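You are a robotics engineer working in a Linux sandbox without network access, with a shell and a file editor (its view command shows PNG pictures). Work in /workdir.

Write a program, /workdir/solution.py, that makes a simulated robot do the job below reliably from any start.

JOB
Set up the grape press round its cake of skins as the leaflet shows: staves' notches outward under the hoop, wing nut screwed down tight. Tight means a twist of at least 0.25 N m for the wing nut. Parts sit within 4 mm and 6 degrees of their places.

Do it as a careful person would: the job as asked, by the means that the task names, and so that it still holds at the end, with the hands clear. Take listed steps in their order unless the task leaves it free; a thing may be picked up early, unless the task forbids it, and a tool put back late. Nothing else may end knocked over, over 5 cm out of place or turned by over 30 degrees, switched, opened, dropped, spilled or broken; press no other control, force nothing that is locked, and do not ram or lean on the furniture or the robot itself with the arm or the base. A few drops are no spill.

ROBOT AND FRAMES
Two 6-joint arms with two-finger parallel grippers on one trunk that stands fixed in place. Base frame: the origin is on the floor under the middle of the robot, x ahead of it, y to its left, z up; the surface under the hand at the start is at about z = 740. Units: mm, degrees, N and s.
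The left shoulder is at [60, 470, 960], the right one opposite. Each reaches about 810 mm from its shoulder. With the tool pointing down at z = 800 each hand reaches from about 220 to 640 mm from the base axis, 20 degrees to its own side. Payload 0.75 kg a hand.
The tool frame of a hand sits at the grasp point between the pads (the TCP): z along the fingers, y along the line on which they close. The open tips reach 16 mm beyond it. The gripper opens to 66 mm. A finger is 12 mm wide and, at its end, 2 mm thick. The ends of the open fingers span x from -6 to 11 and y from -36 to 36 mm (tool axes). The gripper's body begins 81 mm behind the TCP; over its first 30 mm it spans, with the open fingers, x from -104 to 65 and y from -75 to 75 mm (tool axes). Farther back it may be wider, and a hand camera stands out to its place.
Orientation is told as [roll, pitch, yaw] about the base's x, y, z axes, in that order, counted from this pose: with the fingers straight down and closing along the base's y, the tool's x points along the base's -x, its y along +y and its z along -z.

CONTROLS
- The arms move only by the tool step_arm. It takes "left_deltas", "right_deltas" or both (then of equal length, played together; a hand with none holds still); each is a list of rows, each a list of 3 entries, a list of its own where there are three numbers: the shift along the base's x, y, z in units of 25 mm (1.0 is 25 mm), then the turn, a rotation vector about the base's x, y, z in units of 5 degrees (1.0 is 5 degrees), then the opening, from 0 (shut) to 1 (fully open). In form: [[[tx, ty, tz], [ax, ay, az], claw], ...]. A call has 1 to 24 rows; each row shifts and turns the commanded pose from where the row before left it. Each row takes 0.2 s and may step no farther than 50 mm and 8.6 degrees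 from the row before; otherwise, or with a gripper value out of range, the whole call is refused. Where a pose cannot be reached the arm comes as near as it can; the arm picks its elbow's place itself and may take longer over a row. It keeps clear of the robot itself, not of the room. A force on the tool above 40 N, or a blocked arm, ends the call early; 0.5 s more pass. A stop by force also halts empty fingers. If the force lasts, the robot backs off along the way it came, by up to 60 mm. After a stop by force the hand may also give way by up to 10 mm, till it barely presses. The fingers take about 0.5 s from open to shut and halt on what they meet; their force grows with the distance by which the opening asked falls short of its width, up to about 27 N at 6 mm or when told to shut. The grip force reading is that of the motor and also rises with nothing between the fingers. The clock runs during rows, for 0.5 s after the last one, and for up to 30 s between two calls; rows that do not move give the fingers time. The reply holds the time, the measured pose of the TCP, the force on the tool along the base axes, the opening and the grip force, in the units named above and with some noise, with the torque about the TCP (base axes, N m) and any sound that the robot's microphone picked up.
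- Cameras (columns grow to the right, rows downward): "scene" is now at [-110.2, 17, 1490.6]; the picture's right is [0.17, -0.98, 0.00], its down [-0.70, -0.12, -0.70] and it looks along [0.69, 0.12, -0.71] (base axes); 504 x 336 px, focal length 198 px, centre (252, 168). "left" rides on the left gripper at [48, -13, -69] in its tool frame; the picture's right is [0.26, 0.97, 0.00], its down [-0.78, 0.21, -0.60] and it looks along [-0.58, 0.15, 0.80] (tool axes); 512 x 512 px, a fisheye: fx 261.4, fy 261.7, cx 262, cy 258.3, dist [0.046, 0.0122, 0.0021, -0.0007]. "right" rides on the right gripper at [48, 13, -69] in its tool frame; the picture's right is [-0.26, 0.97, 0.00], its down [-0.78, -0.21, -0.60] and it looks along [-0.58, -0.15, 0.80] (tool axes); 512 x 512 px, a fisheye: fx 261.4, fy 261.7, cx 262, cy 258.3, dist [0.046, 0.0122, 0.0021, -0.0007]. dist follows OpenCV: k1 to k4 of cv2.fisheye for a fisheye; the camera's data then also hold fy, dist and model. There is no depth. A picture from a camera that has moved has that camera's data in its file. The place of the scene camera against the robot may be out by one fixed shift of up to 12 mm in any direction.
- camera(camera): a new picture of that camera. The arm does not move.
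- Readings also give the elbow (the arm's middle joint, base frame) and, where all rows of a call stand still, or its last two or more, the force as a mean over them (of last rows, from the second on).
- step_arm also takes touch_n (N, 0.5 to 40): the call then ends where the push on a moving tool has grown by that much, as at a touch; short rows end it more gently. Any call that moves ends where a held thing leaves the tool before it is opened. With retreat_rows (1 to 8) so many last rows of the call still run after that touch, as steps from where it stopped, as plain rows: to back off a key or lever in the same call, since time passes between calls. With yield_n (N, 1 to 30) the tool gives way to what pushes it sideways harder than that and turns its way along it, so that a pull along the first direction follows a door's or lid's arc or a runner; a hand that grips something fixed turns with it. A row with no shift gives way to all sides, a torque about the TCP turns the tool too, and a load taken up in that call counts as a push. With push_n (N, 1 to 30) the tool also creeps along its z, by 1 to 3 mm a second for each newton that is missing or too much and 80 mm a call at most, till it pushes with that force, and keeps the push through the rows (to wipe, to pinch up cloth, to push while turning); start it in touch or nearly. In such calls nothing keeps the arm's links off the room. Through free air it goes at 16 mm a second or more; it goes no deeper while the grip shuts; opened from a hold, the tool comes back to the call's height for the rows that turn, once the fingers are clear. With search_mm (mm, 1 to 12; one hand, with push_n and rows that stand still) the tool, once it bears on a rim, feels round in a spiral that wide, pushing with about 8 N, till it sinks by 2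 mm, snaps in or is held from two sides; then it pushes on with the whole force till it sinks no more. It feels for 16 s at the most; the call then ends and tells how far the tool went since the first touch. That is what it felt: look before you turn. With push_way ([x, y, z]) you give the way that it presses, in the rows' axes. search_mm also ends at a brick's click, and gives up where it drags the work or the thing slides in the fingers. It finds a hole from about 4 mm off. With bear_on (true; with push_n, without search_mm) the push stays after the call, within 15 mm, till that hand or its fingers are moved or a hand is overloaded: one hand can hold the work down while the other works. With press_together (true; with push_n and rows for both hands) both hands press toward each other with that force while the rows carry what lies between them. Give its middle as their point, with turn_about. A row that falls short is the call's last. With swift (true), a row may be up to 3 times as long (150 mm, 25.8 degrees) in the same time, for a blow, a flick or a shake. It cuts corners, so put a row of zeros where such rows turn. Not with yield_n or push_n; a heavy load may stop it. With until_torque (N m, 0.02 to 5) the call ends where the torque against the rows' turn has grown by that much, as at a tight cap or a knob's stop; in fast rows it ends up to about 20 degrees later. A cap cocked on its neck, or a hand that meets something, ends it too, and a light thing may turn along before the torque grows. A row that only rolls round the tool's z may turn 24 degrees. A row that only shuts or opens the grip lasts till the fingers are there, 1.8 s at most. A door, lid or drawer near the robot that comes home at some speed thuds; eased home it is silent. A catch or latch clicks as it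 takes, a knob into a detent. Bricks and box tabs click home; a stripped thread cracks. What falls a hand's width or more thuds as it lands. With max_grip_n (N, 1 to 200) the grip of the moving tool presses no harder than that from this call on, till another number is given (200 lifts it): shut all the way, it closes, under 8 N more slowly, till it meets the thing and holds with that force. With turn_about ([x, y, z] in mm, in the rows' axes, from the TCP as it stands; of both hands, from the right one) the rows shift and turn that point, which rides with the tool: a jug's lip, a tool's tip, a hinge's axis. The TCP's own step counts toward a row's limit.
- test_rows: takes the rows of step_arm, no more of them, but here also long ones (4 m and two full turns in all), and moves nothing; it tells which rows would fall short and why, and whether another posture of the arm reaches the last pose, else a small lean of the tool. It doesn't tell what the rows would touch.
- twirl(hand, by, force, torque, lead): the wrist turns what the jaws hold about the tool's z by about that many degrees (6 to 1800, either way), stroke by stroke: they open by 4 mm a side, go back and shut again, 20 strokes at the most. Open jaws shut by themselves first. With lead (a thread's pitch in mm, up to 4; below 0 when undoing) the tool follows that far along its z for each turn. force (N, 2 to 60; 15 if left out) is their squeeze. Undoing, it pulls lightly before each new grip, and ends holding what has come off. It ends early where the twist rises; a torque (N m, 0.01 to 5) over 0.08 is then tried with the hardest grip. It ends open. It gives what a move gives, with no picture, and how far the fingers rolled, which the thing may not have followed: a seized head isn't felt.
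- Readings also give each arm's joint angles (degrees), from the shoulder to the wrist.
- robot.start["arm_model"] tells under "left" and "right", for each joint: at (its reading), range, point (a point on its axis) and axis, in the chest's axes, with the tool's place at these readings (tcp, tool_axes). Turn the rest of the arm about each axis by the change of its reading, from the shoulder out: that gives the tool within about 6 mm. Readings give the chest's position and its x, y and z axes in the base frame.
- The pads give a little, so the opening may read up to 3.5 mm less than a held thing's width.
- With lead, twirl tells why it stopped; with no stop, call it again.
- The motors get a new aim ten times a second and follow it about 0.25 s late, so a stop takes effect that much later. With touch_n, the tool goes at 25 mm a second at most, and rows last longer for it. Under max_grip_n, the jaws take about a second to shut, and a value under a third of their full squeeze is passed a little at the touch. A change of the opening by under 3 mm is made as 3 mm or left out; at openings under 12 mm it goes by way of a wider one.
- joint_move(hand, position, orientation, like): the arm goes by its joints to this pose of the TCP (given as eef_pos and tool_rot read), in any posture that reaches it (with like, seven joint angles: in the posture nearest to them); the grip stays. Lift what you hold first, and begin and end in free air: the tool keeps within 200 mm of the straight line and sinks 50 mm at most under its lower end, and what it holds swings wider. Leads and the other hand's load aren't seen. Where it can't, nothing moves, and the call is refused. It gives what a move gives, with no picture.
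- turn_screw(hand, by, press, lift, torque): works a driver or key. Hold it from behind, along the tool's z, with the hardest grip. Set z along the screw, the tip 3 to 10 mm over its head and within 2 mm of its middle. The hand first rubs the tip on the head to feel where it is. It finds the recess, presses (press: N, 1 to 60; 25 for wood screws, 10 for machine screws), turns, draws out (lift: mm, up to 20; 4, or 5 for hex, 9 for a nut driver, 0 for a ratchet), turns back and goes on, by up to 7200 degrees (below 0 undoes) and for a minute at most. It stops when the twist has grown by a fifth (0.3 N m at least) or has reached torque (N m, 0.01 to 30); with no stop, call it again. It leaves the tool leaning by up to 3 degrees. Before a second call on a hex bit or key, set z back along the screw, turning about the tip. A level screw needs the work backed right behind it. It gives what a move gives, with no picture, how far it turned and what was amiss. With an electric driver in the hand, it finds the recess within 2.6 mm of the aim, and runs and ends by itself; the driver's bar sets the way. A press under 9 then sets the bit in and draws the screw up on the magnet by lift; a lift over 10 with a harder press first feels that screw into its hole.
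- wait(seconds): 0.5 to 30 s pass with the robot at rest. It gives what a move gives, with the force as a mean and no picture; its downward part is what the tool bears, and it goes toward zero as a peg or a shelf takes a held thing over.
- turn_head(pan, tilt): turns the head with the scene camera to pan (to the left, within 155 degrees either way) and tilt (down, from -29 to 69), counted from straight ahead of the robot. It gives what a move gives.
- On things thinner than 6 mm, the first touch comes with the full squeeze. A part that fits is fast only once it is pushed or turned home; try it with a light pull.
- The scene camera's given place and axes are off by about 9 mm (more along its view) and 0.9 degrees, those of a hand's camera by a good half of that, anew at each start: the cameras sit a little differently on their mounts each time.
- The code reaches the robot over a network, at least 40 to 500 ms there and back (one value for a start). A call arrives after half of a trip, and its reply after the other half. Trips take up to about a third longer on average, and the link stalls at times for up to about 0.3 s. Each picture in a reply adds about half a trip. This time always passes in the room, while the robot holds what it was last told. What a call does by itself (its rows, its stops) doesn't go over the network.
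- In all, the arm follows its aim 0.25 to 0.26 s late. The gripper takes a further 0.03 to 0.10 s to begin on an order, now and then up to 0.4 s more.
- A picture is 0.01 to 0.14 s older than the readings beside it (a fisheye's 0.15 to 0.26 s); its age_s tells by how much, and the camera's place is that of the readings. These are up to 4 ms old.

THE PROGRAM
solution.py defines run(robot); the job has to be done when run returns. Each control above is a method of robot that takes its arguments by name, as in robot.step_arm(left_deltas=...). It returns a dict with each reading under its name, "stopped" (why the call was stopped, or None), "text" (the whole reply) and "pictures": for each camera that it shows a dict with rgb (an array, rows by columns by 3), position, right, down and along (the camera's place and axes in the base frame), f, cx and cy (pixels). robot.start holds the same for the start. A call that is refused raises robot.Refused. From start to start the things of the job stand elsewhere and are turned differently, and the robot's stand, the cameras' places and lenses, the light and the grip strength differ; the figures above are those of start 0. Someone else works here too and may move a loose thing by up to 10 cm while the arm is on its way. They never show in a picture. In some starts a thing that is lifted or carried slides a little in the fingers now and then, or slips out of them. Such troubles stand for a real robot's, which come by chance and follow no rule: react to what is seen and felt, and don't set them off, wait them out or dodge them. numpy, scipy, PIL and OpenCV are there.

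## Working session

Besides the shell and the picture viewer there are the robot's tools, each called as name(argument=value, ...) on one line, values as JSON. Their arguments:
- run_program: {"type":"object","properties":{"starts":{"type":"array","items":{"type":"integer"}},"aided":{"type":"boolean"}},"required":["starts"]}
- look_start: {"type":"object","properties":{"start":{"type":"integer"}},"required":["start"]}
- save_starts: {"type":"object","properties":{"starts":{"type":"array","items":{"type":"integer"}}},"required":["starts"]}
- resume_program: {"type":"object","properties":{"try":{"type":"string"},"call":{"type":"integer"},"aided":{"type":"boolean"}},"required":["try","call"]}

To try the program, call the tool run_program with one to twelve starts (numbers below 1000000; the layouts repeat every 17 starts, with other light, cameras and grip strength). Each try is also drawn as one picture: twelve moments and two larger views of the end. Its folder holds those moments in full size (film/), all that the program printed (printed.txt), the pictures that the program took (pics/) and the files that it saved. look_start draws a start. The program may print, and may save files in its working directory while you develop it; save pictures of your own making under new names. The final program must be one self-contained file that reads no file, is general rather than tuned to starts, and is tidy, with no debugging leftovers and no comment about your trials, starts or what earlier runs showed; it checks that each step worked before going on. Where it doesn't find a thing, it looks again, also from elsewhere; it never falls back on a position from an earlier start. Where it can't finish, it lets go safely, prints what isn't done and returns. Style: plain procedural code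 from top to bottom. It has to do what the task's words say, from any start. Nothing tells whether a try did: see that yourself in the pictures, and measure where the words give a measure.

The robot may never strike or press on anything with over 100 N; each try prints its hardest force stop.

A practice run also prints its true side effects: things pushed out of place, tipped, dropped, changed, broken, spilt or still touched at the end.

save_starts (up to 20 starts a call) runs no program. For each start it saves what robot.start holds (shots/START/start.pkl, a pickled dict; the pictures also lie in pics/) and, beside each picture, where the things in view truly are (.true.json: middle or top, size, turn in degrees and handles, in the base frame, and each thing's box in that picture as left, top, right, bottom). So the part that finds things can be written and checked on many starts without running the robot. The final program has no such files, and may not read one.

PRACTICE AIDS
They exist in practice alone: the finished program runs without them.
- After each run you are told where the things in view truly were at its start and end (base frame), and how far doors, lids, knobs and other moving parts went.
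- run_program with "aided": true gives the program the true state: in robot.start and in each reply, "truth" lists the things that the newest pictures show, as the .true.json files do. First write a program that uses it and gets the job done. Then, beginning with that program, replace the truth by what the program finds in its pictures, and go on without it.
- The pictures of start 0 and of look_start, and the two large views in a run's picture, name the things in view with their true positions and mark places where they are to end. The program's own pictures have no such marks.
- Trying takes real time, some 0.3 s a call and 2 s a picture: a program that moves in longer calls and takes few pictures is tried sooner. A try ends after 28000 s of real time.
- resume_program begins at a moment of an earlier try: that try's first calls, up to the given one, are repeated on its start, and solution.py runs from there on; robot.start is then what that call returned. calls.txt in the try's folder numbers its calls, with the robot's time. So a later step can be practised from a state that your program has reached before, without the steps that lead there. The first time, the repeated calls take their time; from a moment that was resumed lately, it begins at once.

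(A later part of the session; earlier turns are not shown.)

```bash
cd /workdir; cat src/j_fit.py
```

```text
# ------------------------------------------------------------------ fitting the parts

def cornered(seat, end, tilt, out, along, height):
    """A stave over its slot, tilted so that the outer corner at one end of its foot is lowest."""
    corner = pose((6, 19 * end, 0))
    lean = spin(x=-6 * end * tilt, y=4 * tilt)
    return seat @ pose((out, along * end, height)) @ corner @ lean @ inv(corner)


def stave_entries(arm, seat):
    """The ways of tilting a stave that the hand has room for, the best first."""
    way = (where(world.base) @ seat)[:3, 3] - arm.shoulder
    ahead = 1 if way @ (where(world.base) @ seat)[:3, 1] > 0 else -1
    points, scene, entries = hand_points(arm.width), scene_without(), []
    for end, tilt in ((ahead, 1), (ahead, 0.6), (-ahead, 1), (-ahead, 0.6)):
        tools = np.array([tool_for(arm, cornered(seat, end, tilt, *place))
                          for place in ((-2, -6, 22), (4, -6, 10), (1, 1, 9))])
        if np.isfinite(strain(arm, tools)).all() and clearance(points, tools, scene).min() > 1:
            entries.append((end, tilt))
    return (entries * 2 + [(ahead, 0)] * 2)[:2]


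def insert_stave(arm, seat):
    """Dips a corner of the foot into the slot, slides it to the slot's corner and rights it."""
    if not carry(arm, seat):
        return False
    for end, tilt in stave_entries(arm, seat):
        def at(share, *place):
            return cornered(seat, end, share * tilt, *place)

        if not align(arm, at(1, -2, -6, 22) if tilt else raised(seat, 20), 1.8 if tilt else 0.6):
            return False
        if tilt:
            feed(arm, [at(1, -2, -6, 12), at(1, 4, -6, 11), at(1, -3, -6, 10.5), at(1, 4, -6, 9.5),
                       at(1, 0, -5, 9.5)])
            f1=error_from(arm,at(1,0,0,0))[:3]#DEV
            feed(arm, [at(1, 1, 2.5, 9)])
            f2=error_from(arm,at(1,0,0,0))[:3]#DEV
        feed(arm, [at(0, 0, 1.5 * (tilt > 0), 7.5)])
        f3=error_from(arm,seat)[:3],force(arm)#DEV
        for height in (1, -4):
            if 3 < error_from(arm, seat)[2] < height + 13:
                feed(arm, [raised(seat, height)])
                f3+=(error_from(arm,seat)[2].round(1),)#DEV
        felt = error_from(arm, seat)[2]
        seen = see_held(arm, 0.8)
        error = error_from(arm, seat)
        say('  entry',end,tilt,*((f1,f2) if tilt else ()),*f3,'felt',felt.round(1),seen,error[:3])#DEV
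        if felt < 4.5 and error[2] < 8 and norm(error[:2]) < 6 and arm.width > EMPTY:
            return True
        glide(arm, raised(where(arm), 26 - felt), 3)
        if not see_held(arm, 0.8):
            return False
    return False


def lower_part(arm, seat):
    """Lines a part up over the mouth of its seat, eases it in, and lowers it the rest of the way."""
    sort = arm.held.kind
    entry = moved(seat, -sort.inward * outward(seat))
    if not carry(arm, seat):
        return False
    for _ in range(4):
        if not align(arm, raised(entry, sort.mouth + 6), sort.slack):
            return False
        say('  aligned',error_from(arm,seat),force(arm),gap(arm.held.frame@arm.grip.tool))#DEV
        for step, height in enumerate(np.linspace(-1, sort.mouth - 7, 1 + int(sort.mouth / 15))[::-1]):
            place = raised(seat if step else entry, height)
            if step:
                press_down(arm, place)
            else:
                feed(arm, [place])
            pre=error_from(arm,seat)[:3]#DEV
            if not see_held(arm, 0.8):
                return False
            error = error_from(arm, seat)
            say('  lower',round(height),pre,error,force(arm))#DEV
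            if error[2] > height + (6 if step else 4):
                break
        else:
            if norm(error[:2]) < 3 and norm(error[3:]) < 4:
                return True
        feed(arm, [raised(entry, sort.mouth + 6)], 3)
    return False


def lower_hoop(arm, seat):
    """Sinks the hoop round the staves until only the side in the fingers is still at their tops."""
    if not carry(arm, seat):
        return False
    for _ in range(4):
        if not align(arm, raised(seat, HOOP.mouth + 7), HOOP.slack):
            return False
        say('  aligned',error_from(arm,seat),force(arm),gap(arm.held.frame@arm.grip.tool))#DEV
        tips = apply(inv(arm.held.frame), FINGER_POINTS)
        side = spin(z=45 * round(heading(apply(inv(arm.held.frame), PAD)) / 45))[:3, 0]
        level = raised(seat, HOOP.mouth - max(tips[:, 2].min(), 0) + 2)
        sunk = level @ pose(62 * side, 6 * np.cross(side, UP)) @ pose(-62.4 * side)
        feed(arm, [level, sunk])
        if not see_held(arm, 0.8):
            return False
        say('  fed',error_from(arm,sunk))#DEV
        if error_from(arm, sunk)[2] < 4.5 and not align(arm, sunk, 1.0):
            return False
        error = error_from(arm, sunk)
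        say('  sunk',tips[:,2].min().round(1),side,error,force(arm),gap(arm.held.frame@arm.grip.tool))#DEV
        if error[2] < 4.5 and norm(error[:2]) < 3.5:
            return True
        feed(arm, [raised(seat, HOOP.mouth + 7)], 3)
    return False


def start_nut(arm, seat):
    """Sets the nut squarely on the spindle and presses it until its thread has taken."""
    if not carry(arm, seat):
        return False
    for _ in range(4):
        if not align(arm, raised(seat, NUT.mouth + 6), NUT.slack):
            return False
        say('  aligned',error_from(arm,seat),force(arm),gap(arm.held.frame@arm.grip.tool))#DEV
        press_down(arm, raised(seat, -2))
        if not see_held(arm, 0.8):
            return False
        error = error_from(arm, seat)
        say('  pressed',error,force(arm),gap(arm.held.frame@arm.grip.tool))#DEV
        if error[2] < 2 and norm(error[:2]) < 2.5:
            return True
        feed(arm, [raised(seat, NUT.mouth + 6)], 3)
    return False


def offset_of(part):
    """How far the middle of a part on the press is shifted and turned from its seat."""
    middle = pose(part.kind.middle)
    return gap(inv(part.seat @ middle) @ part.frame @ middle)


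def is_seated(part, seat, arm=None):
    """Looks whether a part lies in its seat; if no view shows it there, it counts as loose."""
    sort, found = part.kind, where(world.base) @ seat
    part.seat, middle = seat, pose(sort.middle)
    for attempt in range(3):
        put(part, where(world.base) @ seat, world.base, [1, 1, 0.5, 1, 1, 1.5])
        pic = take_picture(arm) if arm and not attempt else look_at_thing(part)
        if pic and find_press(pic) and track(pic, part, [doubt_of(part, [3, 3, 5, 4, 4, 5])] * 2):
            error, found = offset_of(part), where(part)
            say('  seated?',error,truth_of(part))#DEV
            across = error[:2] / [2.5 if sort is BLOCK else 1, 1]
            if norm(across) < 3.4 and abs(error[2]) < 3 and norm(error[3:]) < 5:
                level = nudge(error * [1, 1, 0, 0, 0, 1] * (sort is not STAVE))
                put(part, where(world.base) @ seat @ middle @ level @ inv(middle), world.base,
                    [0.6, 0.6, 0.2, 0.4, 0.4, 0.8])
                return True
        say('  not seen in seat')#DEV
    put(part, found, None, [2, 2, 2, 2, 2, 2])
    call_in_doubt(part)
    return False


def survey(parts, spread, sites, arms):
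    """Measures parts on the press that may have moved by this spread; gives those not seen."""
    doubt, unseen = np.diag(np.square(spread)), parts
    for part in parts:
        world.cov[part.at, part.at] += doubt
    points = np.vstack([apply(where(part), sites) for part in parts])
    for arm in arms:
        pic = look_at(points, None, [arm])
        seen = [part.at for part in parts if pic and track(pic, part, [1.5 * doubt])]
        unseen = [part for part in unseen if part.at not in seen]
    return unseen


def lean_of(stave):
    """How far the top of a seated stave leans inward."""
    return -apply(inv(stave.seat) @ stave.frame, (0, 0, 102))[0]


def survey_staves(arms):
    unseen = survey(seated(STAVE), [0.2, 0.2, 0, 0.5, 1.2, 0.3], [(-4, 0, 102)], arms)
    say('  leans',len(unseen),np.array([lean_of(t) for t in sorted(seated(STAVE),key=lambda t:heading(t.seat[:3,3]))]),true_leans())#DEV
    return unseen


def straddle(place, choices, play):
    """Takes a hand's open jaws round something at this place of the press, and gives that arm."""
    costs = grip_costs(where(world.base) @ place, choices, scene_without(), play)
    side, index = cheapest(costs + [grip.cost for grip in choices])
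    arm, grip = world.arms[side], choices[index]

    def goal(height):
        return raised(where(world.base) @ place, height) @ grip.tool

    if costs.min() == np.inf or not clear_the_way(arm):
        return None
    set_opening(arm, grip.width + play)
    if not travel(arm, goal(HOVER)):
        return None
    for height in (20, 0, 0):
        find_press(take_picture(arm))
        settle(arm, goal(height), 0.8, PAD)
    say('  astride',arm.side,round(costs.min(),1),apply(grip.tool,PAD),gap(inv(goal(0))@where(arm)),force(arm))#DEV
    return arm


def withdraw(arm, opening):
    set_opening(arm, opening)
    unsettle_press()
    rise(arm, HOVER)


def pinch(stave):
    """Pinches a leaning stave to the hoop: if merely pushed, it would drag the hoop along."""
    arm = straddle(stave.seat, PINCHES, 18)
    if arm:
        set_opening(arm, PINCHES[0].width)
        withdraw(arm, PINCHES[0].width + 18)
    return arm


def straighten_staves():
    """The hoop holds staves as it found them: rights those that would stop the boards."""
    survey_staves(world.arms)
    for _ in range(6):
        worst = max(seated(STAVE), key=lean_of)
        arm = lean_of(worst) > 1.6 and pinch(worst)
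        if not arm:
            break
        worst.frame = worst.seat
        survey_staves([arm])


def misfit(block):
    """How far a block is off its place, with a turn of three degrees counting as two mm."""
    off = offset_of(block)
    return max(np.hypot(off[0], off[1] / 1.5), abs(off[5]) / 1.5)


def survey_blocks():
    """Measures the blocks from both sides, and gives the one that is farther off its place."""
    ends = [(x, y, 23.6) for x in (-49, -30, 30, 49) for y in (-10, 10)]
    survey(seated(BLOCK), [2.5, 1, 0.1, 0.2, 0.2, 1.5], ends, world.arms)
    say('  blocks',*[offset_of(b)[[0,1,5]] for b in seated(BLOCK)],*[w for w in true_press().split() if 'block' in w])#DEV
    return max(seated(BLOCK), key=misfit)


def slide_home(block):
    """Grips a block where it lies on the cleats, and slides it squarely into its place."""
    place = block.frame
    arm = straddle(place, SLIDES, 14)
    if arm:
        set_opening(arm, 0)
        press = where(world.base)
        goal = press @ block.seat @ inv(press @ place) @ where(arm)
        middle = apply(inv(where(arm)) @ press @ place, BLOCK.middle)
        settle(arm, goal, 0.6, middle, (1, 1, 0.3))
        say('  slid',arm.width,gap(inv(goal)@where(arm)),force(arm))#DEV
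        withdraw(arm, SLIDES[0].width + 14)
        put(block, where(world.base) @ block.seat, world.base, [1.5, 1.5, 0.3, 0.4, 0.4, 2])
    return arm


def centre_blocks(slack):
    """Little guides the blocks: slides them until they lie even and square."""
    for _ in range(5):
        block = survey_blocks()
        if misfit(block) < slack or not slide_home(block):
            break


def seat_for(arm, seats):
    """The seat that the held part can best be brought to in its present grip."""
    costs = seat_costs(arm.held.kind, seats, [held_grip(arm)])[:, world.arms.index(arm), 0]
    return seats[costs.argmin()] if costs.min() < np.inf else None


def try_afresh(sort, dead_ends):
    """When there is no way on: looks closer, pushes a part free, or finds all the parts anew."""
    if dead_ends > 1 and any(push_free(thing) for thing in loose_parts(sort)):
        return
    for thing in loose_parts(sort):
        call_in_doubt(thing)
    for thing in loose_parts() if dead_ends in (3, 5) else ():
        forget(thing)


def fill(sort, seats):
    """Gets a part of this kind into one of these seats, and tells whether it lies there."""
    fit = {STAVE.name: insert_stave, HOOP.name: lower_hoop, NUT.name: start_nut}.get(
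        sort.name, lower_part)
    plan, tries, dead_ends = None, 0, 0
    for _ in range(28):
        for arm in world.arms:
            check_grip(arm)
        if plan is None or plan.arm.held is None:
            if norm((where(world.base) - world.site)[:2, 3]) > 20:
                make_room()
            complete_stock(sort)
            plan, tries = plan_move(sort, seats), 0
            say(sort.name,*((plan.arm.side,plan.grip.width,'lean',np.degrees(np.arccos(-plan.grip.tool[2,2])).round(),'way',plan.way.swing,plan.way.tip,plan.way.play,'cost',round(plan.cost,1),'stop' if plan.spot is not None else '',middle_of(plan.thing)) if plan else ('NO PLAN',[middle_of(t) for t in things_of(sort) if t.parent is None])))#DEV
            if plan is None:
                dead_ends += 1
                if dead_ends == 7:
                    return False
                try_afresh(sort, dead_ends)
            elif not pick(plan):
                plan.thing.failures += 1
            continue
        arm, tries = plan.arm, tries + 1
        direct = plan.spot is None and tries < 3 and is_secure(arm)
        seat = seat_for(arm, seats) if direct else None
        if seat is None:
            plan.thing.failures += plan.spot is None
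            stop = stopover_for(arm, seats)
            if stop is None:
                return False
            set_down(arm, stop.spot)
        elif fit(arm, seat) and is_seated(let_go(arm, 6 if sort is HOOP else 12), seat, arm):
            return True
    return False
```

```bash
cd /workdir; ls runs/049_start106 | head -30; cut -c1-230 runs/049_start106/out.txt | awk '/hoop/{f=1} f' | tail -n +1 | grep -n "" | tail -90
```

```text
calls.txt
ck_board0.pkl
ck_hoop0.pkl
ck_stave0.pkl
ck_stave1.pkl
ck_stave2.pkl
ck_stave3.pkl
ck_stave4.pkl
ck_stave5.pkl
ck_stave6.pkl
ck_stave7.pkl
film
film.png
log.pkl
out.txt
pics
printed.txt
solution.py
1:[422 876s] checkpoint hoop0
2:[422 876s] hoop right 4.8 lean 30.0 way 0 0 22 cost 2.1  [ 389.1 -292.1  748.7]
3:[436 895s]   pick True 4.2 [-0.4 -0.4  0.  -0.6 -0.2  0.5]
4:[443 907s]   aligned [-0.6 -0.7 29.3 -0.   0.1 -0.2] [ 1.3  0.6 -0.8] [-0.4 -0.5  0.1 -0.9 -0.1  0.6]
5:[445 912s]   fed [-0.9  1.4 -2.5  0.2 -0.1  0.4]
6:[449 916s]   sunk 6.2 [0. 1. 0.] [-0.2 -0.6  0.3 -0.4 -0.1 -0.2] [ 0.4 -0.9 -1.2] [-0.4 -0.5 -0.1 -1.2 -0.1  0.7]
7:[452 920s]   seated? [-0.1 -1.5  1.5 -0.1 -0.1 -0.3] ('true-base', array([  2.,   0., 115.]), -101.0, 0, 'est', array([  1.7,  -0.4, 116.4]))
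8:[463 955s]   leans 0 [ 1.4  0.2  0.5 -0.6  0.4 -0.1  3.7  4.1] 0.5/1 -0.2/0 0.5/0 0.0/1 0.5/0 0.0/0 1.4/2 2.0/2
9:[477 970s]   astride right 1.7 [ 0.  0. 93.] [ 0.5  0.7 -0.1 -0.1 -0.2  0. ] [-4.2 -3.4 -0.1]
10:[483 979s]   leans 0 [ 0.7  0.5  0.7 -0.1  0.1 -0.6  2.1  0.3] -0.0/0 -0.2/0 0.5/0 0.0/0 0.5/0 0.0/0 1.4/1 0.0/0
11:[494 993s]   astride right 1.7 [ 0.  0. 93.] [ 0.4  0.2  0.  -0.2 -0.1 -0.2] [0.9 0.5 2. ]
12:[500 1004s]   leans 0 [ 0.8  0.7  0.8 -0.1  0.1 -1.  -0.2  0.5] -0.0/0 -0.2/0 0.5/0 0.0/0 0.5/0 0.0/0 -0.0/0 0.0/0
13:[500 1004s] checkpoint board0
14:[500 1004s] half board right 14 lean 20.0 way 0 0 22 cost 13.9 stop [ 615.6 -329.1  759.2]
15:[513 1026s]   pick True 13.2 [-1.   0.1 -1.   0.5  0.7 -0.3]
16:[519 1038s]   before release [-0.1  0.1  0.3  0.  -0.1 -0. ] [ 0.7 -0.6  1.2]
17:[522 1041s]   set down True [ 332.5 -287.2]
18:[522 1041s] half board right 14 lean 40.0 way 0 0 22 cost 7.4  [ 353.3 -270.5  759. ]
19:[536 1064s]   pick True 13.2 [-0.5 -0.3  0.1 -0.4  0.1  0.5]
20:[541 1069s]   before release [ 1.  -0.4  0.2 -0.1 -0.1 -0.1] [ 1.8  0.3 -0.2]
21:[544 1072s]   set down True [ 332.5 -287.2]
22:[544 1072s] half board right 14 lean 40.0 way 0 0 22 cost 9.5  [ 352.6 -271.6  759.1]
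23:[557 1085s]   pick True 13.2 [-0.1 -0.2  0.5 -0.1  0.1  0.9]
24:[561 1089s]   before release [ 0.1  0.  -0.2  0.3  0.2 -0.2] [-1.2 -2.8  1. ]
25:[564 1093s]   set down True [ 332.5 -287.2]
26:[564 1093s] half board right 14 lean 40.0 way 0 0 22 cost 8.6  [ 353.2 -270.4  759. ]
27:[577 1106s]   pick True 13.2 [-0.5 -0.3 -0.3 -0.6  0.5  1. ]
28:[581 1110s]   before release [ 0.3 -0.2  0.3  0.1  0.1  0.4] [-0.9 -2.1  1.2]
29:[584 1113s]   set down True [ 332.5 -287.2]
30:[584 1113s] half board right 14 lean 40.0 way 0 0 22 cost 11.8  [ 352.7 -269.9  759.2]
31:[597 1131s]   pick True 13.2 [-0.5 -0.2 -0.   0.1  0.2  0.8]
32:[603 1137s]   before release [-0.  -0.3 -0.3  0.1 -0.  -0.2] [0.6 0.7 1.3]
33:[606 1141s]   set down True [ 332.5 -287.2]
34:[606 1141s] half board right 14 lean 10.0 way 0 0 22 cost 14.2 stop [ 352.8 -270.6  759.1]
35:[619 1160s]   pick True 13.2 [-0.5 -0.2 -0.4 -0.3  0.  -0.5]
36:[623 1164s]   before release [ 1.1 -0.3  0.1 -0.  -0.3  0.2] [-1.7 -2.   1.1]
37:[626 1167s]   set down True [ 332.5 -287.2]
38:[626 1167s] half board right 14 lean 20.0 way 0 0 22 cost 14.2 stop [ 608.6 -230.   759.2]
39:[640 1190s]   pick True 13.2 [-0.4 -0.  -0.5  0.3  0.7 -0.5]
40:[648 1204s]   before release [ 1.1 -0.   0.  -0.1 -0.2  0. ] [-1.6 -1.4 -0.1]
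41:[651 1208s]   set down True [ 332.5 -167.2]
42:[651 1208s] half board right 14 lean 40.0 way 0 0 22 cost 7.4  [ 354. -149.  759.]
43:[665 1230s]   pick True 13.2 [-1.  -0.1 -0.7  0.2  0.3  0.5]
44:[669 1235s]   before release [-0.1  0.8  0.1 -0.  -0.1 -0.1] [-0.9 -4.1  1.4]
45:[672 1238s]   set down True [ 339.6 -173.1]
46:[672 1238s] half board right 14 lean 40.0 way 0 0 22 cost 11.1  [ 352.1 -150.5  759.1]
47:[685 1258s]   pick True 13.2 [ 0.1 -0.1 -0.1  0.3 -0.3 -0. ]
48:[685 1258s] FAILED half board
49:[689 1265s]   before release [-0.3  0.3  0.2  0.1  0.2 -0.1] [-1.5 -3.   2.1]
50:[692 1268s]   set down True [ 339.6 -173.1]
51:Not done: the boards, the blocks, the plate, starting the nut, tightening the nut, keeping the blocks even
52:[694 1275s] base [500. -39.] 79.0 est[ 3.3 -4.8] 61/0 60/0 60/0 61/0 61/0 61/0 61/0 61/0 hoop(1.0,0.2,115,0,0)
53:[694 1275s] real 1684 cpu 262
```

```bash
cd /workdir; cat src/g_plan.py
```

```text
# ------------------------------------------------------------------ choosing grips

PAD, TIP = np.array([3.0, 0.0, 10.5]), np.array([3.0, 0.0, 16.7])
HOVER, LAST_RESORT = 45.0, 20.0


def grips(sites, azimuth, width, most_lean=60, cost=0.0, step=10, fits=True):
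    """Grips with level jaws at these sites, leaning about the line on which they close.

    A grip that doesn't fit serves only to carry the thing to a better place.
    """
    return [SimpleNamespace(tool=pointing(site, azimuth + flip, lean) @ pose(-PAD), width=width,
                            cost=cost + (lean / 45) ** 2 + (lean < -5) * 0.5 + off,
                            least_room=1.5, fits=fits)
            for site, off in sites for flip in (0, 180)
            for lean in range(-most_lean, most_lean + 1, step)]


def side_grips(sites, width):
    """Grips on both faces of a flat thing, from these sites and azimuths, to turn it over."""
    return [SimpleNamespace(tool=pointing(site, azimuth + skew, 90, roll) @ pose(-PAD), width=width,
                            cost=3 + (skew / 45) ** 2, least_room=1.5, fits=False)
            for site, azimuth in sites for skew in range(-45, 46, 15) for roll in (-90, 90)]


STAVE.grips = (
    grips([((-2.5, y, 91.5), abs(y) / 25) for y in (-8, 0, 8)], 90, 7, 65, step=5)
    + grips([((0, 0, 70), 1)], 90, 12, 130, cost=2)
    + grips([((-2.5, 0, 88), 0), ((-3, 0, 70), 0.5), ((3, 0, 70), 0.5)], 0, 38, 130, cost=1))
STAVE.grips += [grip for x, azimuth, width in ((-3, 0, 38), (3, 0, 38), (0, 90, 12)) for grip in
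                grips([((x, 0, 15), 5), ((x, 0, 45), 4)], azimuth, width, 120, step=20, fits=False)]
PINCHES = grips([((0, y, 93), abs(y) / 10) for y in (-14, 0, 14)], 90, 12, 50)
HOOP.grips = [grip for side in (45, 90, 135) for grip in
              grips([(apply(spin(z=side), (65, 0, 11)), 0)], side + 90, 4.8, 40, step=5)]
BOARD.grips = grips([((26, y, 25), abs(y) / 30) for y in (-24, -12, 0, 12, 24)], 90, 14)
BOARD.grips += side_grips([((9, -26, 6.5), 0), ((9, 26, 6.5), 0), ((43.5, 0, 6.5), 180)], 13)
BLOCK.grips = grips([((x, 0, 17), (x / 30) ** 2) for x in (-32, -22, -12, 0, 12, 22, 32)], 0, 24)
SLIDES = grips([((x, 0, 17), abs(x) / 30) for x in (-42, -32, -22, 22, 32, 42)], 0, 24, 50)
# A low lens sees a block end on, and loses its far end in the gloss.
for each in BLOCK.grips + SLIDES:
    each.cost += max(60 - apply(each.tool, (48, 0, -69))[2], 0) / 7
PLATE.grips = grips([((0, 0, 15.5), 0)], 0, 34, 50, step=5) + side_grips([((-25, 0, 3), 0)], 6)
NUT.grips = [grip for azimuth in (0, -22, 22) for grip in
             grips([((0, 0, 11), abs(azimuth) / 15)], azimuth, 32.2, 50, step=5)]
NUT.grips += grips([((x, 0, 26), 2) for x in (-24, 24)], 0, 8.2, fits=False)
NUT.grips += grips([((0, 0, 25), LAST_RESORT + 6)], 90, 60, fits=False)
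NUT.grips += [grip for azimuth in (-40, 40) for grip in
              grips([((0, 0, 12), 5)], azimuth, 32.2, 50, fits=False)]
NUT.grips += side_grips([((0, -11, 9.75), 90), ((0, 11, 9.75), -90)], 19.5)
SHOVES = [SimpleNamespace(tool=pointing((0, 0, 0), azimuth, lean, roll) @ pose(-TIP), width=0,
                          cost=(lean / 45) ** 2, least_room=1.5)
          for azimuth in range(-80, 81, 20) for lean in range(0, 51, 10)
          for roll in range(-90, 91, 30)]


def cheapest(costs):
    """The arm and the grip with the least cost."""
    return np.unravel_index(costs.argmin(), costs.shape)


def approach(swing=0, tip=0, play=22, cost=0):
    """A way to aim open jaws at a thing, which they will swing or tip as they close."""
    return SimpleNamespace(swing=swing, tip=tip, play=play, cost=cost)


def swung(thing, angle):
    """The pose of a thing, turned about its own upright through its middle."""
    return where(thing) @ pose(thing.kind.middle, angle * UP) @ pose(-thing.kind.middle)


def tipped(thing, grip, angle):
    """A grip with its jaws out of level by this angle or, if they close upright, slanting by it."""
    up, pad = where(thing)[2, :3], apply(grip.tool, PAD)
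    axis = np.cross(up, grip.tool[:3, 1])
    if norm(axis) < 0.5:
        turn = pose(pad, angle * grip.tool[:3, 0])
    else:
        turn = pose(pad + abs(angle) / 7 * up, angle * axis)
    return SimpleNamespace(tool=turn @ pose(-pad) @ grip.tool, width=grip.width,
                           least_room=grip.least_room)


def is_slanting(tools):
    """Whether one finger is underneath the other."""
    return np.abs(tools[..., 2:3, 1:2]) > 0.47


def backed(tools, distance):
    """Tool poses drawn off a thing: straight up or, if the jaws are slanting, along the fingers."""
    return np.where(is_slanting(tools), tools @ pose((0, 0, -distance)), raised(tools, distance))


def grip_strain(frame, choices, lift):
    """For each arm and grip, the cost of holding a thing at this frame and above it."""
    tools = frame @ np.array([grip.tool for grip in choices])
    return np.array([np.maximum(strain(arm, tools), strain(arm, backed(tools, lift)))
                     for arm in world.arms])


def grip_costs(frame, choices, scene, play, lift=HOVER, own=()):
    """The same, with a cost for nearness to other things when the jaws have this play."""
    least = min(grip.least_room for grip in choices)
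    cost = grip_strain(frame, choices, lift)
    tools = frame @ np.array([grip.tool for grip in choices])
    widths = np.array([grip.width for grip in choices])
    for width in set(widths):
        points = hand_points(min(width + play, OPEN))
        which = np.flatnonzero((widths == width) & np.isfinite(cost).any(0))
        room = np.where(clearance(points, tools[which], list(own), FAR) > 0.8, FAR, -FAR)
        for height in (0, 14, 30, HOVER):
            left = room > least
            room[left] = np.minimum(room[left], clearance(
                points, backed(tools[which[left]], height), scene, floor=8))
        cost[:, which] += np.where(room > least, 8 / np.maximum(room, 1), np.inf)
    return cost


def approaches(thing):
    """The ways of aiming the jaws at a thing as it lies, the likeliest first."""
    sort, T = thing.kind, where(thing)
    swings = range(0, 360, sort.turns) if sort in (PLATE, HOOP) else [0]
    ways = [approach(swing) for swing in swings]
    if sort.slopes and T[2, 2] < -0.9:
        ways += [approach(swing, tip, play, 4)
                 for swing in swings for tip in (-45, 45) for play in (20, 25)]
    elif len(swings) == 1 and lies_flat(thing):
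        upright = T[2, 2] > 0.9
        ways += [approach(swing, play=22 + abs(swing) / 2, cost=abs(swing) / 6 - 1)
                 for swing in (-15, 15, -30, 30) if upright]
        ways += [approach(swing, tip, 26 + abs(swing) / 2,
                          LAST_RESORT + abs(tip) / 10 + abs(swing) / 6)
                 for swing in (0, -30, 30) for tip in (-12, 12, -24, 24) if upright or not swing]
    return ways + [approach(swing, play=11, cost=LAST_RESORT + 2) for swing in swings]


def suits(way, grip, sort):
    """Wide jaws can't swing a thing round, and only side grips may slant steeply."""
    swings = not way.swing or sort is PLATE or grip.width < 30
    return swings and (abs(way.tip) < 30 or abs(grip.tool[2, 1]) > 0.9)


def pick_options(thing, scene):
    """For each arm and grip, the least cost of taking the thing, and the approach that gives it."""
    sort, ways = thing.kind, approaches(thing)
    costs = np.full((len(ways), 2, len(sort.grips)), np.inf)
    for cost, way in zip(costs, ways):
        if way.cost < costs.min() + LAST_RESORT / 2:
            which = [index for index, grip in enumerate(sort.grips) if suits(way, grip, sort)]
            choices = [sort.grips[index] for index in which]
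            cost[:, which] = [way.cost + grip.cost for grip in choices] + grip_costs(
                swung(thing, way.swing),
                [tipped(thing, grip, way.tip) for grip in choices] if way.tip else choices,
                scene, way.play, own=[(sort, where(thing))])
    return costs.min(0), np.array(ways)[costs.argmin(0)]


def resting_spots(sort, rest, scene):
    """Free places on the table where a thing could be set down in this way, at several yaws."""
    grid = np.mgrid[max(world.table_edge + 55, 260):620:30, -330:331:30].reshape(2, -1).T
    clouds = np.vstack([apply(T, other.cloud[::6]) for other, T in scene])
    clouds = np.vstack([clouds[clouds[:, 2] < TABLE + 130, :2], *world.bad_spots])
    room = np.array([norm(clouds - spot, axis=1).min() for spot in grid])
    level = moved(rest, -apply(rest, sort.middle) * [1, 1, 0])
    spread = norm(apply(level, sort.cloud)[:, :2], axis=1).max()
    free = (room > spread + 14) & (grid[:, 0] > world.table_edge + spread + 10)
    return [pose((*spot, TABLE), (0, 0, yaw)) @ level
            for spot in grid[free] for yaw in range(0, 360, 20)]


def best_stopover(sort, rest, choices, before, after, scene):
    """Where to set a thing down, so that it can be taken again in a grip that suits its seat."""
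    first = np.flatnonzero(np.isfinite(before).any(0))
    second = np.flatnonzero(np.isfinite(after).any(0))
    if not len(first) or not len(second):
        return None
    before, given = before[:, first], [choices[i] for i in first]
    after = after[:, second] + [sort.grips[i].cost for i in second]
    wanted = [sort.grips[i] for i in second]
    spots = resting_spots(sort, rest, scene)
    hopes = [(before + grip_strain(spot, given, HOVER)).min()
             + (after + grip_strain(resting(sort, spot), wanted, HOVER)).min() for spot in spots]
    best = SimpleNamespace(cost=np.inf)
    for tried, index in enumerate(np.argsort(hopes)):
        if hopes[index] + 1.3 >= best.cost or (tried > 25 and best.cost < np.inf) or tried > 300:
            break
        spot, settled = spots[index], resting(sort, spots[index])
        down = before + grip_costs(spot, given, scene, 14)
        if down.min() == np.inf:
            continue
        again = after + grip_costs(settled, wanted, scene, 22, own=[(sort, settled)])
        cost = down.min() + again.min()
        cost += sum(other is STAVE and norm((T - spot)[:3, 3]) < 110 for other, T in scene) / 2
        if cost < best.cost:
            side, grip = cheapest(down)
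            best = SimpleNamespace(cost=cost, side=side, grip=first[grip], spot=spot)
    return best if best.cost < np.inf else None


def plan_stopover(thing, choices, before, after):
    """A stopover that leaves the thing upright or, failing that, easy to stand upright."""
    sort, scene = thing.kind, scene_without(thing)
    for rest in sort.rests[:1] + sort.slopes:
        stop = best_stopover(sort, rest, choices, before, after, scene)
        if stop:
            return stop
    spots = resting_spots(sort, sort.rests[0], scene)[::7]
    if not spots or not np.isfinite(after).any():
        return None
    after = np.min([grip_strain(spot, sort.grips, HOVER) for spot in spots], 0)
    for index, grip in enumerate(sort.grips):
        points = hand_points(grip.width + 14)
        after[:, index] += 5 if height_of(points, (spots[0] @ grip.tool)[None]) > 15 else np.inf
    return best_stopover(sort, nearest_rest(sort, where(thing)), choices, before, after, scene)


def seat_costs(sort, seats, choices=None, shift=(0, 0, 0)):
    """For each seat, arm and grip, the cost of bringing a thing there and seeing it well.

    A lens close to the spindle is blinded by it, and one straight over a stave misses its foot.
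    """
    base, choices, costs = moved(where(world.base), shift), choices or sort.grips, []
    scene = scene_without(*whole_press())
    scene += [(thing.kind, moved(where(thing), shift)) for thing in whole_press()]
    lenses = np.array([[(grip.tool @ arm.camera.frame)[:3, 3] for grip in choices]
                       for arm in world.arms])
    given = np.maximum(60 - norm(lenses[..., :2], axis=2), 0) / 12 * (sort is STAVE)
    given += [0 if grip.fits else np.inf for grip in choices]
    for seat in seats:
        squint = np.maximum(70 - norm(apply(seat, lenses) - SPINDLE_TOP * UP, axis=2), 0) / 12
        costs.append(given + squint + grip_costs(raised(base @ seat, sort.short), choices, scene,
                                                 4, sort.lift - sort.short))
    return np.array(costs)


def as_plan(thing, ways, side, grip, cost, spot=None):
    return SimpleNamespace(thing=thing, arm=world.arms[side], grip=thing.kind.grips[grip],
                           way=ways[side, grip], cost=cost, spot=spot)


def plan_move(sort, seats):
    """Which loose thing of this kind to take, and how, to fill one of these seats."""
    after = seat_costs(sort, seats).min(0)
    options, plans = [], []
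    for thing in loose_parts(sort):
        before, ways = pick_options(thing, scene_without(thing))
        before += thing.failures * world.dice.uniform(0, 4, before.shape)
        options.append((thing, before, ways))
        plans.append(as_plan(thing, ways, *cheapest(before + after), (before + after).min()))
    if all(plan.cost > 11 for plan in plans):
        for thing, before, ways in sorted(options, key=lambda option: option[1].min())[:2]:
            stop = plan_stopover(thing, sort.grips, before, after)
            if stop:
                plans.append(as_plan(thing, ways, stop.side, stop.grip, stop.cost + 5, stop.spot))
    best = min(plans, key=lambda plan: plan.cost, default=None)
    return best if best and best.cost < np.inf else None


def later_cost(part, site, *more):
    """The cost of taking a part when its turn comes, with the press at this site."""
    gone = [other for other in loose_parts() if ORDER.index(other.kind) <= ORDER.index(part.kind)]
    press = [(sort, site) for sort in (BASE, *more)]
    return pick_options(part, scene_without(*whole_press(), *gone) + press)[0].min()


def plan_to_free(part, site):
    """How to move a part, if it could hardly be taken once the press is built at this site."""
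    if later_cost(part, site, BUILT) < 13:
        return None
    before, ways = pick_options(part, scene_without(part))
    stop = plan_stopover(part, part.kind.grips, before, np.zeros(before.shape))
    return stop and as_plan(part, ways, stop.side, stop.grip, stop.cost, stop.spot)


def plan_site():
    """Where the press stands or, if it keeps slots or parts out of reach there, a little nearer."""
    def effort(shift):
        site = moved(home, shift)
        if clearance(BASE.marks, site[None], scene_without(*whole_press())) < 3 and shift.any():
            return np.inf
        slots = [(costs + [grip.cost for grip in STAVE.grips]).min()
                 for costs in seat_costs(STAVE, empty_slots(), shift=shift)]
        parts = sum(min(later_cost(part, site), 30) for part in barred)
        return min(max(slots, default=0), 30) + parts + norm(shift) / 20 + 12 * (norm(shift) > 41)

    home = where(world.base)
    barred = [part for part in loose_parts() if later_cost(part, home) > LAST_RESORT]
    lines = [(arm.shoulder - home[:3, 3]) * [1, 1, 0] for arm in world.arms]
    shifts = [far * line / norm(line) for far in (12, 22, 32, 40, 70) for line in lines]
    stay = np.zeros(3)
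    return home if effort(stay) < 5.2 else moved(home, min([stay] + shifts, key=effort))


def shove_costs(thing, site, way, far):
    """For each arm and shove, the cost of pushing a thing from a site of its own frame."""
    start, ahead = pose(apply(where(thing), site)), where(thing)[:3, :3] @ way
    return (grip_costs(start, SHOVES, scene_without(), 0) + [push.cost for push in SHOVES]
            + grip_costs(moved(start, (far + 6) * ahead), SHOVES, scene_without(thing), 0))


def plan_push(thing, far):
    """From which site and which way to push a thing that no grip can take, to give it room."""
    sort, T, scene = thing.kind, where(thing), scene_without(thing)
    middle, best = middle_of(thing), SimpleNamespace(cost=np.inf)
    body = apply(T, sort.cloud) - middle
    lengthwise = heading(np.linalg.svd(body[:, :2], full_matrices=False)[2][0])
    for azimuth in lengthwise + np.arange(0, 360, 22.5):
        way, across = spin(z=azimuth)[:3, :2].T
        path = np.array([moved(T, share * far * way) for share in np.linspace(0, 1, 4)])
        room = clearances(sort.marks, path, scene)[:-1].min(0)
        if room.min() < min(room[0], 2) - 1.5 or (middle + far * way)[0] < world.table_edge + 60:
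            continue
        behind = (body[np.abs(body @ across) < 8] @ way).min() - 7
        site = apply(inv(T), middle + behind * way + (body[:, 2].min() + 5) * UP)
        cost = shove_costs(thing, site, way @ T[:3, :3], far).min()
        if cost < best.cost:
            pushed = SimpleNamespace(kind=sort, frame=path[-1], parent=None)
            cost += min(pick_options(pushed, scene)[0].min(), 45 - room[-1])
            if cost < best.cost:
                best = SimpleNamespace(cost=cost, site=site, way=way @ T[:3, :3])
    return best if best.cost < np.inf else None


# ------------------------------------------------------------------ where the parts belong

STAVE_SEATS = [spin(z=45 * k) @ pose((SLOT_RADIUS, 0, SLOT_FLOOR)) for k in range(8)]
HOOP_SEAT = pose((0, 0, SLOT_FLOOR + 80), (0, 0, 90))
BOARD_SEATS = [spin(z=yaw) @ pose((0.8, 0, CAKE_TOP)) for yaw in (90, -90)]
BLOCK_SEATS = [pose((x, 0, CAKE_TOP + 35.5), (0, 0, 90)) for x in (21.5, -21.5)]
PLATE_SEAT = pose((0, 0, CAKE_TOP + 59.5))
NUT_SEAT = pose((0, 0, SPINDLE_TOP - 8))
# How high above its seat a part first meets the press, how far above and outside the seat it is
# first brought, and how well it has to be lined up.
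STAVE.lift, STAVE.aside, HOOP.short = 42, 12, 25
HOOP.mouth, HOOP.lift, HOOP.aside, HOOP.slack = 22, 134, 0, 1.5
BOARD.inward, BLOCK.inward, PLATE.inward = 1.6, 1.0, 0
BOARD.mouth, BOARD.lift, BOARD.aside, BOARD.slack = 30, 58, 22, 1.0
BLOCK.mouth, BLOCK.lift, BLOCK.aside, BLOCK.slack = 6, 36, 16, 1.0
PLATE.mouth, PLATE.lift, PLATE.aside, PLATE.slack = 44, 80, 0, 0.8
NUT.mouth, NUT.lift, NUT.aside, NUT.slack = 8, 30, 0, 0.8


def empty_slots():
    return [seat for seat in STAVE_SEATS
            if not any(np.allclose(stave.seat, seat) for stave in seated(STAVE))]


def outward(seat):
    return spin(z=heading(seat[:3, 3]))[:3, 0]


def all_turns(seat, step):
    return [seat @ spin(z=yaw) for yaw in range(0, 360, step)]
```

```bash
cd /workdir; cat src/f_clear.py
```

```text
# ------------------------------------------------------------------ keeping clear

FAR, AMPLE, OVERHEAD = 30.0, 12.0, 135.0
FINGER_POINTS = np.vstack([skin(fingertips(0)[0], 5)] + [skin(s, 10) for s in finger_roots(0)[:2]])
BODY_POINTS = np.vstack([skin(solid, 16) for solid in HAND_BODY])
BODY_CORNERS = np.vstack([solid.corners for solid in HAND_BODY])


def hand_points(opening):
    finger = FINGER_POINTS + [0, opening / 2, 0]
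    return np.vstack([finger, finger * [1, -1, 1], BODY_POINTS])


def scene_without(*left_out):
    """The kinds and poses of the things that are not in a hand."""
    return [(thing.kind, where(thing)) for thing in world.things
            if not is_arm(thing.parent) and not any(thing is other for other in left_out)]


def distance_to(sort, points):
    """How far points lie outside a thing. The hoop's and the basin's hollows count as room."""
    distance = np.full(len(points), FAR)
    for solid in sort.solids:
        apart = outside(solid, points)
        if sort in (HOOP, BASE) and solid is sort.solids[0]:
            inside = solid.holes[0].offsets - points @ solid.holes[0].normals.T
            floor = inside[:, -1] if sort is BASE else FAR
            apart = np.maximum(apart, np.minimum(inside[:, :-2].min(1), floor))
        distance = np.minimum(distance, apart)
    return distance


def clearances(points, tools, scene, floor=0.0, wary=1.0):
    """How far points of the tool keep from the table and from each thing, at each pose.

    Points far behind the fingertips need more room, and so do all if wary is over 1.
    The table counts as lower by the floor.
    """
    swept = points @ tools[:, :3, :3].transpose(0, 2, 1) + tools[:, None, :3, 3]
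    worth = 1 / np.clip(1 + (10 - points[:, 2]) / 50, wary, 2.5)
    low, high = swept.min(1), swept.max(1)
    above = ((swept[..., 2] - TABLE) * worth).min(1)
    rooms = np.full((len(scene) + 2, len(tools)), AMPLE)
    rooms[-1] = np.minimum(above + floor * (above > 0.5), AMPLE)
    for room, (sort, T) in zip(rooms, scene + [(PLATFORM, np.eye(4))]):
        cloud = apply(T, sort.cloud)
        a, b = cloud.min(0) - FAR, cloud.max(0) + FAR
        rows = np.flatnonzero(((high > a) & (low < b)).all(1) & (above > -5))
        i, j = np.nonzero(((swept[rows] > a) & (swept[rows] < b)).all(2))
        apart = distance_to(sort, apply(inv(T), swept[rows[i], j]))
        np.minimum.at(room, rows[i], apart * worth[j])
    return rooms


def clearance(points, tools, scene, floor=0.0):
    return clearances(points, tools, scene, floor).min(0)


def height_of(points, tools):
    """How high over the table the lowest of these points is at each pose."""
    return (tools[:, 2, :3] @ points.T).min(1) + tools[:, 2, 3] - TABLE


def forearm_clear(arm, tools):
    """Whether the forearm keeps off the spindle at these tool poses."""
    swivel, lift = np.moveaxis(np.radians(joints_for(arm, tools) * arm.signs)[..., :2], -1, 0)
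    lift = lift + np.arctan2(UPPER_ARM[0], UPPER_ARM[2])
    elbow = norm(UPPER_ARM) * np.stack(
        [np.sin(lift) * np.cos(swivel), np.sin(lift) * np.sin(swivel), np.cos(lift)], -1)
    along = wrist_of(arm, tools) - elbow
    top = apply(where(world.base), (0, 0, SPINDLE_TOP)) - arm.shoulder - elbow
    share = np.clip((top * along).sum(-1, keepdims=True) / FOREARM ** 2, 0, 1)
    return norm(top - share * along, axis=-1) > 55


def strain(arm, tools):
    """A cost that grows toward the limits of the arm and is endless beyond them."""
    q = joints_for(arm, tools) - arm.offsets
    spare = np.minimum(q - JOINT_LOW, JOINT_HIGH - q)
    reach = norm(wrist_of(arm, tools), axis=-1)
    corners = BODY_CORNERS @ tools[..., :3, :3].swapaxes(-1, -2) + tools[..., None, :3, 3]
    room = outside(PLATFORM.solids[0], corners).min(-1)
    cost = (2 * np.square(np.maximum(1 - spare / 25, 0)).sum(-1)
            + np.maximum(reach / 60 - 8.7, 0) ** 2 + np.maximum(4 - room / 10, 0) ** 2)
    possible = (spare.min(-1) > 3) & (reach < REACH - 5) & forearm_clear(arm, tools)
    return np.where(possible, cost, np.inf)


def carried_points(arm):
    """Points of the hand and of its load; for an iron load, also where it may sag to."""
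    points = [hand_points(arm.width)]
    if arm.held is not None:
        for sag in (0, 15) if arm.held.kind in (HOOP, PLATE) else (0,):
            points.append(apply(inv(where(arm)) @ raised(where(arm.held), -sag), arm.held.kind.marks))
    return np.vstack(points)


def joint_steps(corners, pace=4.0):
    """Joint angles from corner to corner, slower at both ends."""
    corners = np.array(corners)
    run = np.r_[0, np.cumsum(np.abs(np.diff(corners, axis=0) * [2, 2, 1.5, 1, 1, 0.6]).max(1))]
    share = np.linspace(0, 1, int(run[-1] / pace / 1.3) + 3)[1:]
    share -= 0.6 * np.sin(2 * np.pi * share) / (2 * np.pi)
    return np.transpose([np.interp(share * run[-1], run, column) for column in corners.T])


def detour(arm, T):
    """Joint angles for some pose above T and nearer to the shoulder."""
    while True:
        inward = (arm.shoulder - T[:3, 3]) * [1, 1, 0] * world.dice.uniform(0, 0.55) ** 2
        shift = inward + world.dice.normal(0, 25, 3) + world.dice.uniform(30, 190) * UP
        via = moved(T, shift) @ pose(turn=world.dice.normal(0, 8, 3))
        if reachable(arm, via) or world.dice.random() < 0.02:
            return np.clip(joints_for(arm, via), JOINT_LOW + arm.offsets, JOINT_HIGH + arm.offsets)


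def ways_to(arm, goal):
    """Many ways to a pose, the shortest first: a cost for the length, joint angles, tool poses."""
    here, start, end = where(arm), true_joints(arm), joints_for(arm, goal)
    corners, ways = [[start, end]], []
    for _ in range(30):
        first, last = detour(arm, here), detour(arm, goal)
        corners += [[start, first, end], [start, last, end], [start, first, last, end]]
    for steps in map(joint_steps, corners):
        tools = np.array([tool_at(arm, q) for q in steps])
        length = norm(np.diff(tools[:, :3, 3], axis=0), axis=1).sum()
        ways.append((len(steps) / 20 + length / 300, steps, tools))
    return sorted(ways, key=lambda way: way[0])


def route(arm, goal):
    """A short way that keeps clear of everything and, if it can, well clear and above it."""
    points, scene, ends = carried_points(arm), scene_without(), np.array([where(arm), goal])
    heights, best, least, tried = height_of(points, ends), None, np.inf, 0
    at_ends = {wary: clearances(points, ends, scene, wary=wary) for wary in (1, 2.5)}

    def lack(tools, away, wary):
        given = np.minimum(at_ends[wary], np.maximum(at_ends[wary].min(0), 3))[:, None]
        needed = np.minimum((given - 1 + norm(away, axis=2) / 10).min(2), AMPLE)
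        return np.maximum(needed - clearances(points, tools, scene, wary=wary), 0).max(1)

    for cost, steps, tools in ways_to(arm, goal):
        away = tools[:, None, :3, 3] - ends[:, :3, 3]
        high = np.minimum((heights - 15 + norm(away[..., :2], axis=2)).min(1), OVERHEAD)
        cost += max((high - height_of(points, tools)).max(), 0) / 25
        if cost < least - tried / 8 and forearm_clear(arm, tools).all():
            worst = lack(tools, away, 1).max()
            if worst < 3:
                cost, tried = cost + worst + lack(tools, away, 2.5).sum() / 2, tried + 1
                if cost < least:
                    best, least = steps, cost
    return best


def travel(arm, goal):
    """Takes the arm to a pose by a clear way, and tells whether it got there."""
    steps = route(arm, goal) if reachable(arm, goal) else None
    return steps is not None and not follow(arm, steps)


def park(arm):
    spot = pointing((250, np.sign(arm.shoulder[1]) * 440, 1090), 0)
    return norm((where(arm) - spot)[:3, 3]) < 40 or travel(arm, spot)
```

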